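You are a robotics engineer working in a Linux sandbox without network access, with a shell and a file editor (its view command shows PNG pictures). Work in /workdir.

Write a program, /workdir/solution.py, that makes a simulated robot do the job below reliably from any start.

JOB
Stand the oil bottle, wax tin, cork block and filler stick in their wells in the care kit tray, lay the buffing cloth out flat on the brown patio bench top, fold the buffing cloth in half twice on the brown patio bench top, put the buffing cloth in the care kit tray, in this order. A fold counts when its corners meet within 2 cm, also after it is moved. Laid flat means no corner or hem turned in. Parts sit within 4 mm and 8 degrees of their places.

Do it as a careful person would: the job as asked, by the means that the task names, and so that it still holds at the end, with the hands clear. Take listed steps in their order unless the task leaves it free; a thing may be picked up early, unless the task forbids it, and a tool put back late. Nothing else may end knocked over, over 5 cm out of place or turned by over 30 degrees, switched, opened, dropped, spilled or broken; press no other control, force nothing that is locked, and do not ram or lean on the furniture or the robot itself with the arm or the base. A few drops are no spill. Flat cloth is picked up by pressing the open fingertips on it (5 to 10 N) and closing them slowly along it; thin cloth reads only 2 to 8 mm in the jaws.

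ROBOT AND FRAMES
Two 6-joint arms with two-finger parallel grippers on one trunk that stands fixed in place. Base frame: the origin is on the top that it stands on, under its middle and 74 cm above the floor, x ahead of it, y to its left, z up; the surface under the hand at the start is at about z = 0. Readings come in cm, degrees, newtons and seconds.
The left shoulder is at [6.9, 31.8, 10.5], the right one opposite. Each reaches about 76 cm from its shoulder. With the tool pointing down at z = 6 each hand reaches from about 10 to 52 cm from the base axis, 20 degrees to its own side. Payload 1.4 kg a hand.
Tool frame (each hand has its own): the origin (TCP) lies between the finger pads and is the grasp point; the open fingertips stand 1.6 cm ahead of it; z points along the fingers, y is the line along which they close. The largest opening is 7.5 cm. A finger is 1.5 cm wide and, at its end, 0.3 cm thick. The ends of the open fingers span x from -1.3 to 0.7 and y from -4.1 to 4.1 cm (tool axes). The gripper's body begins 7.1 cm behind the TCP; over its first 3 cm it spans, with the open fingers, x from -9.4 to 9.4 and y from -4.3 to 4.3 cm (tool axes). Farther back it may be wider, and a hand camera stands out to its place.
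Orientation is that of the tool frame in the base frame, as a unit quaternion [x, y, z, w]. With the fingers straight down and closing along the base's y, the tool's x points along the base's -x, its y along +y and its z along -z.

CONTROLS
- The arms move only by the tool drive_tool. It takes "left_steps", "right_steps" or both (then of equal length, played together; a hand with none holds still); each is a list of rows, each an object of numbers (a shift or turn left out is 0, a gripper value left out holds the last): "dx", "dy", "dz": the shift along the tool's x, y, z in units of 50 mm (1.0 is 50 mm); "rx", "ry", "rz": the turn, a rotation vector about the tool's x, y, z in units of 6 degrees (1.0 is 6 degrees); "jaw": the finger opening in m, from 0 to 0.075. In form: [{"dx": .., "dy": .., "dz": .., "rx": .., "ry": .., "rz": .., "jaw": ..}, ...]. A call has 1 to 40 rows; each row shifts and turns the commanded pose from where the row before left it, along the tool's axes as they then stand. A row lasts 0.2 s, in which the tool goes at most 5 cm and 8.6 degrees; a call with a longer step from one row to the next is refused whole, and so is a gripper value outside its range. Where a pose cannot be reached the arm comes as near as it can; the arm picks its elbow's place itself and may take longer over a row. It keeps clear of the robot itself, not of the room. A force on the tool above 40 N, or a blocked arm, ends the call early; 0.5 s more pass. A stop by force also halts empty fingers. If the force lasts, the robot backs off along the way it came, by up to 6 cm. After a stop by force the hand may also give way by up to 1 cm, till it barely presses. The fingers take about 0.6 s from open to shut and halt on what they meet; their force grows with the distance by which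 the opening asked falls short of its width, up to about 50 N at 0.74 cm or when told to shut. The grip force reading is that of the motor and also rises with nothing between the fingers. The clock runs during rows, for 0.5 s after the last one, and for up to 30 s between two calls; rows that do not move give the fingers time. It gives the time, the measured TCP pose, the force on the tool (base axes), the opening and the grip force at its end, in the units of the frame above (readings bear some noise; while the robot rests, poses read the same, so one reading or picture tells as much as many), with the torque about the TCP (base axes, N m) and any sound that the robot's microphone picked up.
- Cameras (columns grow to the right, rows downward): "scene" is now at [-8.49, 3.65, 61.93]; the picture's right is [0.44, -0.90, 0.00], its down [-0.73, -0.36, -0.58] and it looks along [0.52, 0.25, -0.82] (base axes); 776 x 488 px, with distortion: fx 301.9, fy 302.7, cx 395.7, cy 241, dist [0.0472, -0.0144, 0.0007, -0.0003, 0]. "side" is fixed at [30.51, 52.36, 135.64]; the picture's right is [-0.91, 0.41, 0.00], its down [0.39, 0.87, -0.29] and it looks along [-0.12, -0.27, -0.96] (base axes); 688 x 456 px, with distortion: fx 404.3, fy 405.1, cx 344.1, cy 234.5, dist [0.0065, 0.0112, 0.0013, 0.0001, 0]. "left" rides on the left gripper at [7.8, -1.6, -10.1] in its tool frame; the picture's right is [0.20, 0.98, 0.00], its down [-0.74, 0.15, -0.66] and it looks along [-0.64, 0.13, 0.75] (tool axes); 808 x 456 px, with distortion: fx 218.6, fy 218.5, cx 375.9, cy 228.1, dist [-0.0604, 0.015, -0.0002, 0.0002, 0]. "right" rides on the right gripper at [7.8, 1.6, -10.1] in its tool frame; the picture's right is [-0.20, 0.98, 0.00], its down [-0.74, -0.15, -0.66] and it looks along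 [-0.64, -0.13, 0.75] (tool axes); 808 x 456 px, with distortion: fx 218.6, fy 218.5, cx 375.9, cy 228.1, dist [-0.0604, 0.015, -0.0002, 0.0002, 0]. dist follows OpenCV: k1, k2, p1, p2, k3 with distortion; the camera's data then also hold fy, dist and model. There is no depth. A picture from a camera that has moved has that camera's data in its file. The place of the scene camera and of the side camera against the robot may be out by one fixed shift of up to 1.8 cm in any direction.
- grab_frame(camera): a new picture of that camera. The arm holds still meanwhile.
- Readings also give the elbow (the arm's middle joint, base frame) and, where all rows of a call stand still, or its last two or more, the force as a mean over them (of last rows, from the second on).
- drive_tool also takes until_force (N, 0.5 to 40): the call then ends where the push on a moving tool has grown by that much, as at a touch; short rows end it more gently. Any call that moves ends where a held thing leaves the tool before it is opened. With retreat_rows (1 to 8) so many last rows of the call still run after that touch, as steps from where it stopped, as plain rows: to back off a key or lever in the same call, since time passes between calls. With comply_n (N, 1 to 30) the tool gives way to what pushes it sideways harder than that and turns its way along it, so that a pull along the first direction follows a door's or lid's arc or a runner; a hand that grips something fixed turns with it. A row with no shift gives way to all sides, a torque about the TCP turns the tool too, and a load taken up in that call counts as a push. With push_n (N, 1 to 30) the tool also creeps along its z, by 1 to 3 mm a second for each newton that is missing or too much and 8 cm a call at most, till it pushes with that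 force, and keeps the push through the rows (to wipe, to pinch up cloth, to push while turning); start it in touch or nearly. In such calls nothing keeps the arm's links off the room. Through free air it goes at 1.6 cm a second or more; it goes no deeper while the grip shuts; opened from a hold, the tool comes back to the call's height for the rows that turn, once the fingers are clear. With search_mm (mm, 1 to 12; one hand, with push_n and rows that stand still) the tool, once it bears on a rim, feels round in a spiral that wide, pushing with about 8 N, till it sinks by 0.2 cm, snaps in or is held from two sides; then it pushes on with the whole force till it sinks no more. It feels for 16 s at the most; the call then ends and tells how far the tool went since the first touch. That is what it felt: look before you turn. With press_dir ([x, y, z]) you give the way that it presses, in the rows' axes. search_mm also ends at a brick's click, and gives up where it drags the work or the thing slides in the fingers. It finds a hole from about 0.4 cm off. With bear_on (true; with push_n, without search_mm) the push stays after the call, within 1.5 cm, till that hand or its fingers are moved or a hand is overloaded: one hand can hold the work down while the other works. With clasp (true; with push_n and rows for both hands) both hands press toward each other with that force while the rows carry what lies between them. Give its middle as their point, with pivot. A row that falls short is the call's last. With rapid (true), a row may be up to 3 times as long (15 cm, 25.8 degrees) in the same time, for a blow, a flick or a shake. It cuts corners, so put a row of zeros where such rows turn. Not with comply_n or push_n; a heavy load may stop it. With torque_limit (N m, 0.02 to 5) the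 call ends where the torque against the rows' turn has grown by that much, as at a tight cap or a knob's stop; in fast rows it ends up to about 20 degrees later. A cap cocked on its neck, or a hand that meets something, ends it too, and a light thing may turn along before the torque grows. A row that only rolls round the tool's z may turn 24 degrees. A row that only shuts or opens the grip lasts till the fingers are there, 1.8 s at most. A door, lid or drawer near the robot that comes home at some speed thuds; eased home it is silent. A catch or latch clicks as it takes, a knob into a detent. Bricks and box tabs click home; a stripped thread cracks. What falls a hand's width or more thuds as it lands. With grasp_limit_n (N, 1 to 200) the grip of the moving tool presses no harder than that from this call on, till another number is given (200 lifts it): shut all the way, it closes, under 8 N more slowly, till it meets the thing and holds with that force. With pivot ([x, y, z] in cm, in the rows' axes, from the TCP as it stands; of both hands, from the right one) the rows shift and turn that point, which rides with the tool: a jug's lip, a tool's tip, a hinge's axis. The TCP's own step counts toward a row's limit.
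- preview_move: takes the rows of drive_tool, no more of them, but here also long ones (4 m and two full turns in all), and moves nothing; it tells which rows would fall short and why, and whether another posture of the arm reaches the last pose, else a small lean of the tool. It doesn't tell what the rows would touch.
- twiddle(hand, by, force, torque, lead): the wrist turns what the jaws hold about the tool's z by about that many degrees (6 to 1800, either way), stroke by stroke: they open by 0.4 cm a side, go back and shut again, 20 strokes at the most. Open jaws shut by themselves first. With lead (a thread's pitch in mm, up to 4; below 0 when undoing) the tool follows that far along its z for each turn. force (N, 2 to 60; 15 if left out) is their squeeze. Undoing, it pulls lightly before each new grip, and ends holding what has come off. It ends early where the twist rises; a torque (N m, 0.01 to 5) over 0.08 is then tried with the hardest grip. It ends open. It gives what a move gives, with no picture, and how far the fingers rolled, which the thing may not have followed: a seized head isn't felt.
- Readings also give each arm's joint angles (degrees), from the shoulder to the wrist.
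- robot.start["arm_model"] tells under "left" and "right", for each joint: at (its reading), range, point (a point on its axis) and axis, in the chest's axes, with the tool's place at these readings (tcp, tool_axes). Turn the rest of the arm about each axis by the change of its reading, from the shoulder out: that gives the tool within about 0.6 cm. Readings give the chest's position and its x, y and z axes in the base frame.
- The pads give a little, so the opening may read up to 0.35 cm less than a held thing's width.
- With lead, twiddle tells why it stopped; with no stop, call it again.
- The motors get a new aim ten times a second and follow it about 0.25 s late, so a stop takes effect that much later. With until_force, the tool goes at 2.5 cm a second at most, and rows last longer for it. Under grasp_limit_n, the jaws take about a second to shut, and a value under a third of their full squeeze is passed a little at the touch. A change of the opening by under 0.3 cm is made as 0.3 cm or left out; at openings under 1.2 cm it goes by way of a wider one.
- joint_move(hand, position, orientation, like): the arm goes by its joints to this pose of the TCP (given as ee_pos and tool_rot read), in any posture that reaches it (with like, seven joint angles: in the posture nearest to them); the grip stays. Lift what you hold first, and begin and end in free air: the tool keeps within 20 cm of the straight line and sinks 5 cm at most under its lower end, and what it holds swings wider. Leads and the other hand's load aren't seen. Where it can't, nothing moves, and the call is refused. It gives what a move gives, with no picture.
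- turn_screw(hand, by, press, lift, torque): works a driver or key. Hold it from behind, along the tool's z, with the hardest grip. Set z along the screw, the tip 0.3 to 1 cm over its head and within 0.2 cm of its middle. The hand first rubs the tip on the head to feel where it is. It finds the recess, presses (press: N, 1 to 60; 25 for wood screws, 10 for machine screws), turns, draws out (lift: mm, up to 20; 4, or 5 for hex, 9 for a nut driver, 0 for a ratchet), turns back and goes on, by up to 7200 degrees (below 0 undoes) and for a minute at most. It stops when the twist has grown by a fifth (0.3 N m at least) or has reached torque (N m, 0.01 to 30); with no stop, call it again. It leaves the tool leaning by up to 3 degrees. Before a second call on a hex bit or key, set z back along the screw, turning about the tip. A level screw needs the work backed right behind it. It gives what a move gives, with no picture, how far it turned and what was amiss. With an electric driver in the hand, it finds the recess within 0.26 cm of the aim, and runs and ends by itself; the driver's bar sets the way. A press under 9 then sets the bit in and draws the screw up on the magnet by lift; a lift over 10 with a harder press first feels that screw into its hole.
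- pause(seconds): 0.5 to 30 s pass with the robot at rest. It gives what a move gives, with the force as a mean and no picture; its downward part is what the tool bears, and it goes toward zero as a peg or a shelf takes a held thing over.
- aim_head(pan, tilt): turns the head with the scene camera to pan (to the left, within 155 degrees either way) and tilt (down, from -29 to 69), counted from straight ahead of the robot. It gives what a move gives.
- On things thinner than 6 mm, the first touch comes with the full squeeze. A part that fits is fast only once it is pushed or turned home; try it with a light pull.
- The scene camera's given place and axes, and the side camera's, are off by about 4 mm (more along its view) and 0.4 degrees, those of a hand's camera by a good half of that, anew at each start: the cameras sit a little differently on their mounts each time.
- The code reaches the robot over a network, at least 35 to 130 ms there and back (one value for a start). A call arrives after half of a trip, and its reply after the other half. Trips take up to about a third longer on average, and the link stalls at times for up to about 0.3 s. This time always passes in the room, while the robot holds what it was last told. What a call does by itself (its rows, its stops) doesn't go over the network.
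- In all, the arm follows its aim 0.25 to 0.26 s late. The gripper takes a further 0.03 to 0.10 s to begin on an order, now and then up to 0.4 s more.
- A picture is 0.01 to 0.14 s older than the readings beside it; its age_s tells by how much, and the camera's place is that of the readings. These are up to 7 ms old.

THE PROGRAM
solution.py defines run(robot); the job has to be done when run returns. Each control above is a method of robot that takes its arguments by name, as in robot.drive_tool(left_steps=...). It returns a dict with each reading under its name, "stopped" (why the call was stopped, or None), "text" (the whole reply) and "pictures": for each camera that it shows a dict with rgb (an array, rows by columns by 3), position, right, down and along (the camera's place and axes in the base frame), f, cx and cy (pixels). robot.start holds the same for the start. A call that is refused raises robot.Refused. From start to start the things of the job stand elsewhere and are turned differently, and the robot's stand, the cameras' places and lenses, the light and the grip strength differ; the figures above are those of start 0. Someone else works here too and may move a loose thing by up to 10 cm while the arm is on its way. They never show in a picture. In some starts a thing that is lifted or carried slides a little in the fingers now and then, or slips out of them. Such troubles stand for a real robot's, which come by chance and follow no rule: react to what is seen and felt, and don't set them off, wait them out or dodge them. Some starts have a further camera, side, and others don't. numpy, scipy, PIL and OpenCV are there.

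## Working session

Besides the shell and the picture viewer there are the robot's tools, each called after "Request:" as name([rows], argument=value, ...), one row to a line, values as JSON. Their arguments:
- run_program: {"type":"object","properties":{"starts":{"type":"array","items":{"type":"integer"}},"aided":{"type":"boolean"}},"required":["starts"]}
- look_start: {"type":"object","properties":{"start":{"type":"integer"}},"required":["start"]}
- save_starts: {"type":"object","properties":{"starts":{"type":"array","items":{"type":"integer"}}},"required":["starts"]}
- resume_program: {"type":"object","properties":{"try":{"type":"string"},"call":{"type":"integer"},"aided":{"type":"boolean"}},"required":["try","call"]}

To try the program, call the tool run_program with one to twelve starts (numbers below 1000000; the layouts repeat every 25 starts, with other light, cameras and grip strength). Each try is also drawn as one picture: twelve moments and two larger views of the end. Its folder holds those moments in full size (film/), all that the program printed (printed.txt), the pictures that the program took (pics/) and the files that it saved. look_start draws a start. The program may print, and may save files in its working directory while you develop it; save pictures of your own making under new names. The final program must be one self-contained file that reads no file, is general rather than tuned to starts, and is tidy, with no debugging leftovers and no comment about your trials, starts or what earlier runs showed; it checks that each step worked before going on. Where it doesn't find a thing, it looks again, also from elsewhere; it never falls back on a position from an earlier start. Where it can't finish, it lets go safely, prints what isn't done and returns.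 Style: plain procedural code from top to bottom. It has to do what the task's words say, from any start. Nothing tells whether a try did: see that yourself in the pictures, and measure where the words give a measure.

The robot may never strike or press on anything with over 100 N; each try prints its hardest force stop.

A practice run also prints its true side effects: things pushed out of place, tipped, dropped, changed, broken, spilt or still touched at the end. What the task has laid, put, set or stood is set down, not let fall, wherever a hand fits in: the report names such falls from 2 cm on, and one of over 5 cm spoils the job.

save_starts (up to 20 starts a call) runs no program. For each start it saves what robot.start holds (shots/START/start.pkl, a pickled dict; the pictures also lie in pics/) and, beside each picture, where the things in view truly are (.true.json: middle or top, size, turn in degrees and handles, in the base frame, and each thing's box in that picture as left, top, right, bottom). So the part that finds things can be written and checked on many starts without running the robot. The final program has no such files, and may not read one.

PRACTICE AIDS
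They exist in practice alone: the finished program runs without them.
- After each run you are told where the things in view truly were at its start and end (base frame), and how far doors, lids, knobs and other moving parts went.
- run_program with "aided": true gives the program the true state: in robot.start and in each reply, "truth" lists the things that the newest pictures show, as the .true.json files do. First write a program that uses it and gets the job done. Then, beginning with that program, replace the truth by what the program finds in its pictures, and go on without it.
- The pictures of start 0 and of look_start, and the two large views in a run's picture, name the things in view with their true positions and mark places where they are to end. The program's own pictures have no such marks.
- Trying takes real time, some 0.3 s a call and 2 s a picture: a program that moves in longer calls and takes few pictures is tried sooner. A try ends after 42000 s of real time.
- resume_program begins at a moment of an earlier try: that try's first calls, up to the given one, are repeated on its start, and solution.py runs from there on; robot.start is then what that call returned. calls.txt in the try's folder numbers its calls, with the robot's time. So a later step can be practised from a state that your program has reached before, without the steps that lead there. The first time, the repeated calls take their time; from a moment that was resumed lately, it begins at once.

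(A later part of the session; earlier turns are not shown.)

```bash
cd /workdir; wc -l dev/src/*; cat dev/build.py; cat dev/src/00_head.py dev/src/10_geometry.py dev/src/20_hand.py
```

```text
    77 dev/src/00_head.py
   247 dev/src/10_geometry.py
    83 dev/src/20_hand.py
   157 dev/src/30_tray.py
   276 dev/src/40_motion.py
   115 dev/src/50_looking.py
   172 dev/src/60_part_sight.py
    91 dev/src/62_parts.py
   223 dev/src/64_stand.py
   147 dev/src/70_cloth.py
   162 dev/src/72_pinch.py
   199 dev/src/74_flatten.py
   128 dev/src/76_fold.py
   223 dev/src/78_flip.py
    51 dev/src/80_stow.py
    19 dev/src/90_run.py
  2370 total
import glob,sys
src='\n\n'.join(open(f).read().rstrip('\n')+'\n' for f in sorted(glob.glob('/workdir/dev/src/*.py')))
open('/workdir/dev/core.py','w').write(src)
if 'final' in sys.argv: open('/workdir/solution.py','w').write(src)
"""Stock the care kit tray: stand four parts in their wells, then flatten, fold and stow the cloth.

Lengths are in cm and angles in degrees, in the robot's base frame unless said otherwise.
"""
import itertools
import math
import re
from types import SimpleNamespace

import cv2
import numpy as np
from scipy import ndimage
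from scipy.optimize import least_squares
from scipy.spatial.transform import Rotation

HANDS = ("left", "right")
UP = np.array([0.0, 0.0, 1.0])
DOWN = np.diag([-1.0, 1.0, -1.0])

# The arms: pan, shoulder, elbow, wrist pitch, wrist side and roll.
ARM_BASE = {"left": np.array([6.0, 30.0, 10.5]), "right": np.array([6.0, -30.0, 10.5])}
SHOULDER_OUT, UPPER_ARM, WRIST_LINK = 2.0, 26.4, 7.4
FOREARM = np.array([24.5, 0.0, 6.0])
TOOL_OFFSET = np.array([4.4, 0.0, 16.63])
FINGERTIP = np.array([0.1, 0.0, 1.6])
JOINT_LOW = np.array([-148.0, -88.0, -68.0, -178.0, -88.0, -118.0])
JOINT_HIGH = np.array([148.0, 118.0, 57.0, -2.0, 88.0, 118.0])
STRETCHED = -46.0
# The room that the arms keep between their generously drawn outlines: in general, and while they work hand in hand.
< truncated lines 132-173 >
...er.
BENT_GAP, TUCKED_GAP = 1.3, 2.9
# Where the halved cloth lies for the second fold, and how hard the fingers bear down to move more than its top layer.
STRIP_PLACE, LAYERS_FORCE, SCOOP_FORCE = np.array([40.6, -19.0]), 12.0, 6.0
# How hanging cloth is brought down, in shares of the way and of the height: onto the bench, or over its edge.
SWOOP = (0, 0.11, 0.4, 0.69, 0.89, 0.99, 1), (1, 0.91, 0.74, 0.54, 0.3, 0.1, 0)
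DRAG = (0, 0, 0.14, 0.55, 0.84, 1), (1, 0.33, 0.32, 0.26, 0.08, 0)
# --------------------------------------------------------------------------- geometry


def rot(vector):
    """Rotation matrix of a rotation vector in degrees."""
    return cv2.Rodrigues(np.radians(np.asarray(vector, float)))[0]


def rotvec(matrix):
    """Rotation vector, in degrees, of a rotation matrix."""
    return np.degrees(cv2.Rodrigues(np.ascontiguousarray(matrix, float))[0].ravel())


def rot_x(angle):
    c, s = math.cos(math.radians(angle)), math.sin(math.radians(angle))
    return np.array([[1, 0, 0], [0, c, -s], [0, s, c]])


def rot_y(angle):
    c, s = math.cos(math.radians(angle)), math.sin(math.radians(angle))
    return np.array([[c, 0, s], [0, 1, 0], [-s, 0, c]])


def rot_z(angle):
    c, s = math.cos(math.radians(angle)), math.sin(math.radians(angle))
    return np.array([[c, -s, 0], [s, c, 0], [0, 0, 1]])


def attitude(yaw, pitch=0.0):
    """Tool axes with level jaws, the fingers tipped from straight down towards the heading yaw."""
    return rot_z(yaw) @ rot_y(-pitch) @ DOWN


def norm(vector):
    return float(np.linalg.norm(vector))


def unit(vector):
    return np.asarray(vector, float) / max(norm(vector), 1e-9)


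def heading(vector):
    return math.degrees(math.atan2(vector[1], vector[0]))


def direction(angle):
    return np.array([math.cos(math.radians(angle)), math.sin(math.radians(angle))])


def wrap(angle, period=360.0):
    return (angle + period / 2) % period - period / 2


def at_height(point, z):
    return np.array([point[0], point[1], z], float)


def compose(a, b):
    """Poses are pairs of position and axes; this is pose b, given in frame a, in a's parent frame."""
    return a[0] + a[1] @ b[0], a[1] @ b[1]


def invert(pose):
    return -pose[1].T @ pose[0], pose[1].T


def nudge(pose, change):
    """The pose shifted by change[:3] and turned by change[3:], both in the parent's axes."""
    return pose[0] + change[:3], rot(change[3:6]) @ pose[1]


def blend(a, b, share):
    return a[0] + (b[0] - a[0]) * share, a[1] @ rot(rotvec(a[1].T @ b[1]) * share)


def place_points(pose, points):
    return np.asarray(points) @ pose[1].T + pose[0]


def grid_points(xs, ys, cell, z=0.0):
    """A level grid of points; x grows with the rows and y with the columns."""
    x, y = np.mgrid[xs[0]:xs[1] + cell / 2:cell, ys[0]:ys[1] + cell / 2:cell]
    return np.stack([x, y, np.full(x.shape, float(z))], -1)


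# --------------------------------------------------------------------------- arm model


def tip_pose(point, axes):
    """The tool's pose with the fingertips at a point."""
    return np.asarray(point, float) - axes @ FINGERTIP, axes


def tip_of(pose):
    return pose[0] + pose[1] @ FINGERTIP


def chain(hand, q):
    """Elbow, wrist and tool pose for the joint angles (all zero: upper arm upright, tool down)."""
    axes = rot_z(q[0])
    point = ARM_BASE[hand] + axes[:, 0] * SHOULDER_OUT
    axes = axes @ rot_y(q[1])
    elbow = point + axes[:, 2] * UPPER_ARM
    axes = axes @ rot_y(q[2])
    wrist = elbow + axes @ FOREARM
    axes = axes @ rot_y(q[3])
    point = wrist - axes[:, 2] * WRIST_LINK
    axes = axes @ rot_x(q[4]) @ rot_z(q[5]) @ DOWN
    return elbow, wrist, (point + axes @ TOOL_OFFSET, axes)


def forward(hand, q):
    return chain(hand, q)[2]


def inverse(hand, pose):
    """Joint angles for a tool pose, or None beyond the arm's length."""
    point = pose[0] - pose[1] @ TOOL_OFFSET - ARM_BASE[hand]
    pan = heading(point)
    m = rot_z(-pan) @ pose[1] @ DOWN
    pitch = math.atan2(m[0, 2], m[2, 2])
    out = math.hypot(point[0], point[1]) - SHOULDER_OUT + WRIST_LINK * math.sin(pitch)
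    up = point[2] + WRIST_LINK * math.cos(pitch)
    fore = math.hypot(FOREARM[0], FOREARM[2])
    cosine = (out ** 2 + up ** 2 - UPPER_ARM ** 2 - fore ** 2) / (2 * UPPER_ARM * fore)
    if abs(cosine) > 1:
        return None
    bend = math.acos(cosine)
    shoulder = math.atan2(out, up) - math.atan2(fore * math.sin(bend), UPPER_ARM + fore * cosine)
    elbow = bend - math.atan2(FOREARM[0], FOREARM[2])
    side, roll = -math.asin(max(-1.0, min(1.0, m[1, 2]))), math.atan2(m[1, 0], m[1, 1])
    return np.r_[pan, np.degrees([shoulder, elbow, pitch - shoulder - elbow, side, roll])]


def true_pose(job, hand, q, errors=None):
    """Where the tool really is at these joint readings, by the calibration."""
    errors = job.errors[hand] if errors is None else errors
    position, axes = forward(hand, q + errors[:6])
    return position + errors[6:9], axes


def camera_pose(job, hand, q, errors=None):
    errors = job.errors[hand] if errors is None else errors
    return compose(true_pose(job, hand, q, errors), nudge(job.mount[hand], errors[9:15]))


def joint_low(height):
    """The joints' lower limits for a tool at this height; high up, the arm mustn't be quite stretched."""
    return JOINT_LOW + (0, 0, np.clip((height - 14) / 2.5, 0, 12), 0, 0, 0)


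def joints_for(job, hand, pose, margin=2.5):
    """The joint readings at which the tool really has this pose, or None if it can't get there."""
    q = inverse(hand, (pose[0] - job.errors[hand][6:9], pose[1]))
    if q is None:
        return None
    q = q - job.errors[hand][:6]
    return q if np.all(q > joint_low(pose[0][2]) + margin) and np.all(q < JOINT_HIGH - margin) else None


# --------------------------------------------------------------------------- cameras


def given_pose(picture):
    u, _, v = np.linalg.svd(np.array([picture["right"], picture["down"], picture["along"]]).T)
    return np.array(picture["position"], float), u @ v


def make_view(picture):
    """A picture with its lens and its camera's pose."""
    return SimpleNamespace(
        rgb=np.ascontiguousarray(picture["rgb"]), pose=given_pose(picture), given=given_pose(picture),
        focal=np.array([picture["f"], picture.get("fy", picture["f"])]),
        centre=np.array([picture["cx"], picture["cy"]]),
        dist=np.array(picture.get("dist", np.zeros(5)), float), hidden=np.zeros(picture["rgb"].shape[:2], bool))


def project(view, points, pose=None):
    """Pixel positions of points; those behind the camera land far outside the picture."""
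    position, axes = pose or view.pose
    local = (np.asarray(points, float) - position) @ axes
    depth = np.maximum(local[..., 2], 1e-3)
    x, y = local[..., 0] / depth, local[..., 1] / depth
    k1, k2, p1, p2, k3 = view.dist
    r2 = np.minimum(x * x + y * y, 4 if k2 < 0 else 9)
    gain = 1 + r2 * (k1 + r2 * (k2 + r2 * k3))
    u = x * gain + 2 * p1 * x * y + p2 * (r2 + 2 * x * x)
    v = y * gain + 2 * p2 * x * y + p1 * (r2 + 2 * y * y)
    return np.stack([u, v], -1) * view.focal + view.centre


def rays(view, pixels):
    pixels = np.asarray(pixels, float)
    matrix = np.array([[view.focal[0], 0, view.centre[0]], [0, view.focal[1], view.centre[1]], [0, 0, 1]])
    flat = cv2.undistortPointsIter(pixels.reshape(-1, 1, 2), matrix, view.dist, None, None, (3, 30, 1e-5))
    return np.concatenate([flat.reshape(pixels.shape), np.ones(pixels.shape[:-1] + (1,))], -1) @ view.pose[1].T


def on_plane(view, pixels, z):
    """The points at height z that the pixels show."""
    ray = rays(view, pixels)
    return view.pose[0] + ray * ((z - view.pose[0][2]) / np.minimum(ray[..., 2], -1e-3))[..., None]


def sample(image, pixels, outside=0.0):
    """Interpolated values of a float image at an array of pixel positions."""
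    pixels = np.asarray(pixels, np.float32)
    count = pixels.size // 2
    flat = np.zeros((count // 1024 + 1, 1024, 2), np.float32)
    flat.reshape(-1, 2)[:count] = np.clip(pixels.reshape(-1, 2), -1e4, 1e4)
    values = cv2.remap(image, flat, None, cv2.INTER_LINEAR, borderValue=(outside,) * 3)
    return values.reshape(-1, *image.shape[2:])[:count].reshape(pixels.shape[:-1] + image.shape[2:])


def visible(view, pixels):
    """Which pixels lie in the picture and aren't behind the robot's own hand."""
    return sample(view.hidden.astype(np.float32), pixels, 1.0) < 0.01


def smooth(view, sigma):
    return cv2.GaussianBlur(view.rgb.astype(np.float32), (0, 0), sigma)


def find_edges(view, image, points, tangents, normals, signs, reach):
    """Search across each model edge for the step in the image that it should make.

    The image rises along the normal where the sign is 1 and falls where it is -1; with several
    channels, the strongest step of any kind counts. Gives the indices of the edges that were found,
    their pixels and the unit normals in the picture.
    """
    pixels = project(view, points)
    along = project(view, points + 0.02 * tangents) - pixels
    across = np.c_[-along[:, 1], along[:, 0]] / (np.linalg.norm(along, axis=1)[:, None] + 1e-12)
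    across *= np.sign(((project(view, points + 0.02 * normals) - pixels) * across).sum(1))[:, None]
    usable = np.flatnonzero((signs != 0) & visible(view, pixels + 3 * across) & visible(view, pixels - 3 * across))
    offsets = np.arange(-reach - 0.5, reach + 0.51, 0.25)
    profile = sample(image, pixels[usable, None] + offsets[:, None] * across[usable, None])
    slope = profile[:, 4:] - profile[:, :-4]
    slope = np.linalg.norm(slope, axis=2) if slope.ndim == 3 else slope * signs[usable, None]
    offsets = offsets[2:-2]
    best = np.argmax(slope * np.exp(-0.5 * (offsets / reach) ** 2), axis=1)
    inner, row = np.clip(best, 1, len(offsets) - 2), np.arange(len(usable))
    before, peak, after = slope[row, inner - 1], slope[row, inner], slope[row, inner + 1]
    shift = offsets[inner] + 0.25 * np.clip((before - after) / (2 * (before - 2 * peak + after) - 1e-6), -1, 1)
    good = (best == inner) & (peak > 2)
    found = usable[good]
    return found, pixels[found] + shift[good, None] * across[found], across[found]
# --------------------------------------------------------------------------- the hand's shape


def box_corners(xs, ys, zs):
    return np.array([(x, y, z) for x in xs for y in ys for z in zs], float)


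def finger_corners(side, opening):
    """The corners of a finger in the tool's frame: four at its tip, then four at its root."""
    inner = side * opening / 2
    return np.r_[box_corners((-1.2, 0.6), (inner, inner + side * 0.35), (1.6,)),
                 box_corners((-6.2, 1.8), (inner, inner + side * 2.1), (-6.6,))]


def hide_hand(view, mount, opening):
    """Mark the pixels that show the camera's own gripper."""
    body = box_corners((-9.4, 1.2), (-6.0, 6.0), (-7.1, -9.0))
    mask = np.zeros(view.hidden.shape, np.uint8)
    for corners in (finger_corners(1, opening), finger_corners(-1, opening), body):
        cv2.fillConvexPoly(mask, cv2.convexHull(project(view, corners, mount).astype(np.int32)), 1)
    view.hidden = cv2.dilate(mask, np.ones((17, 17))) > 0
    view.hidden[int(project(view, body, mount)[:, 1].min()) + 40:] = True


def hand_points(job, hand, opening):
    """Points all over the fingers, what they hold, the gripper's body and its camera, in the tool's frame."""
    points = [job.load[hand], box_corners(np.linspace(-9.4, 1.2, 7), np.linspace(-4.8, 4.8, 7), (-7.1, -10.0, -13.0)),
              box_corners((-8.0, -4.4, -0.8), (-3.5, 0.0, 3.5), (-16.0, -19.0)),
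              job.mount[hand][0] + box_corners(*[(-1.7, 0.0, 1.7)] * 3)]
    for side in (-1, 1):
        tip, root = finger_corners(side, opening).reshape(2, 4, 3)
        for share in np.linspace(0, 1, 8):
            level = tip + (root - tip) * share
            points += [level, (level[:2] + level[2:]) / 2]
    return np.concatenate(points)


def distance_to(thing, points):
    """How far points are from a thing: a cylinder or a box, with its pose at the middle of its foot."""
    local = (points - thing.pose[0]) @ thing.pose[1]
    if len(thing.size) == 1:
        beyond = np.stack([np.linalg.norm(local[..., :2], axis=-1) - thing.size[0],
                           np.abs(local[..., 2] - thing.height / 2) - thing.height / 2], -1)
    else:
        beyond = np.abs(local) - (*thing.size, thing.height)
    return np.linalg.norm(np.maximum(beyond, 0), axis=-1) + np.minimum(beyond.max(-1), 0)


def obstacles(job):
    """The camera's pole, the arms' feet, the tray's walls and the parts as far as they are known, these with a berth."""
    things = [SimpleNamespace(pose=(at_height(centre, 0), np.eye(3)), size=(radius,), height=height) for centre, radius, height in (
        ((0, 0), 2.5, 70.0), ((0, 0), 5.0, 14.0), (ARM_BASE["left"], 7.4, 17.0), (ARM_BASE["right"], 7.4, 17.0))]
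    things += [SimpleNamespace(pose=compose(job.tray, (at_height(centre, 0), np.eye(3))), size=half, height=TRAY_HEIGHT)
               for centre, half in TRAY_WALLS if job.tray]
    return things + [SimpleNamespace(pose=job.places[part.name], size=np.add(part.size, 0.4), height=part.height + 0.5)
                     for part in PARTS if part.name in job.places]


def wrist_motor(q, pose):
    """The middle of the motor that stands out from the wrist."""
    return place_points(pose, -TOOL_OFFSET) + rot_z(q[0]) @ rot_y(sum(q[1:4])) @ (5.6, 0, -0.9)


def clearance(job, hand, poses, opening):
    """The least distance between the hand and the things around, for each of these poses."""
    points = hand_points(job, hand, opening)
    may_touch = (points[:, 2] > -3) & (np.arange(len(points)) >= len(job.load[hand]))
    points = np.array([place_points(pose, points) for pose in poses])
    joints = [inverse(hand, pose) for pose in poses]
    motors = np.array([pose[0] + 30 * UP if q is None else wrist_motor(q, pose) for q, pose in zip(joints, poses)])
    return np.min([points[:, ~may_touch, 2].min(1)] + [np.minimum(distance_to(thing, points).min(1), distance_to(thing, motors) - 3.4)
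                                                       for thing in obstacles(job)], axis=0)


def arm_gap(job, q):
    """The room between the two arms at these joint angles, each taken as a string of balls."""
    radii, clouds = np.r_[[5.0] * 7, 7.0, 6.5, 5.5, [4.5] * 3, 3.7, 4.2, 4.2, 4.0, 3.7, 2.6, 2.2], []
    for hand in HANDS:
        elbow, wrist, pose = chain(hand, q[hand])
        gripper = [(-4.4, 0, -16.6), (-4.4, 0, -12.1), (-4.4, 0, -8.1), (-2, 0, -4.1), (0, 0, 0), job.mount[hand][0]]
        clouds.append(np.r_[np.linspace(ARM_BASE[hand] + SHOULDER_OUT * rot_z(q[hand][0])[:, 0], elbow, 7),
                            np.linspace(elbow, wrist, 7)[1:], [wrist_motor(q[hand], pose)], place_points(pose, gripper)])
    return (np.linalg.norm(clouds[0][:, None] - clouds[1], axis=-1) - radii[:, None] - radii).min()
```

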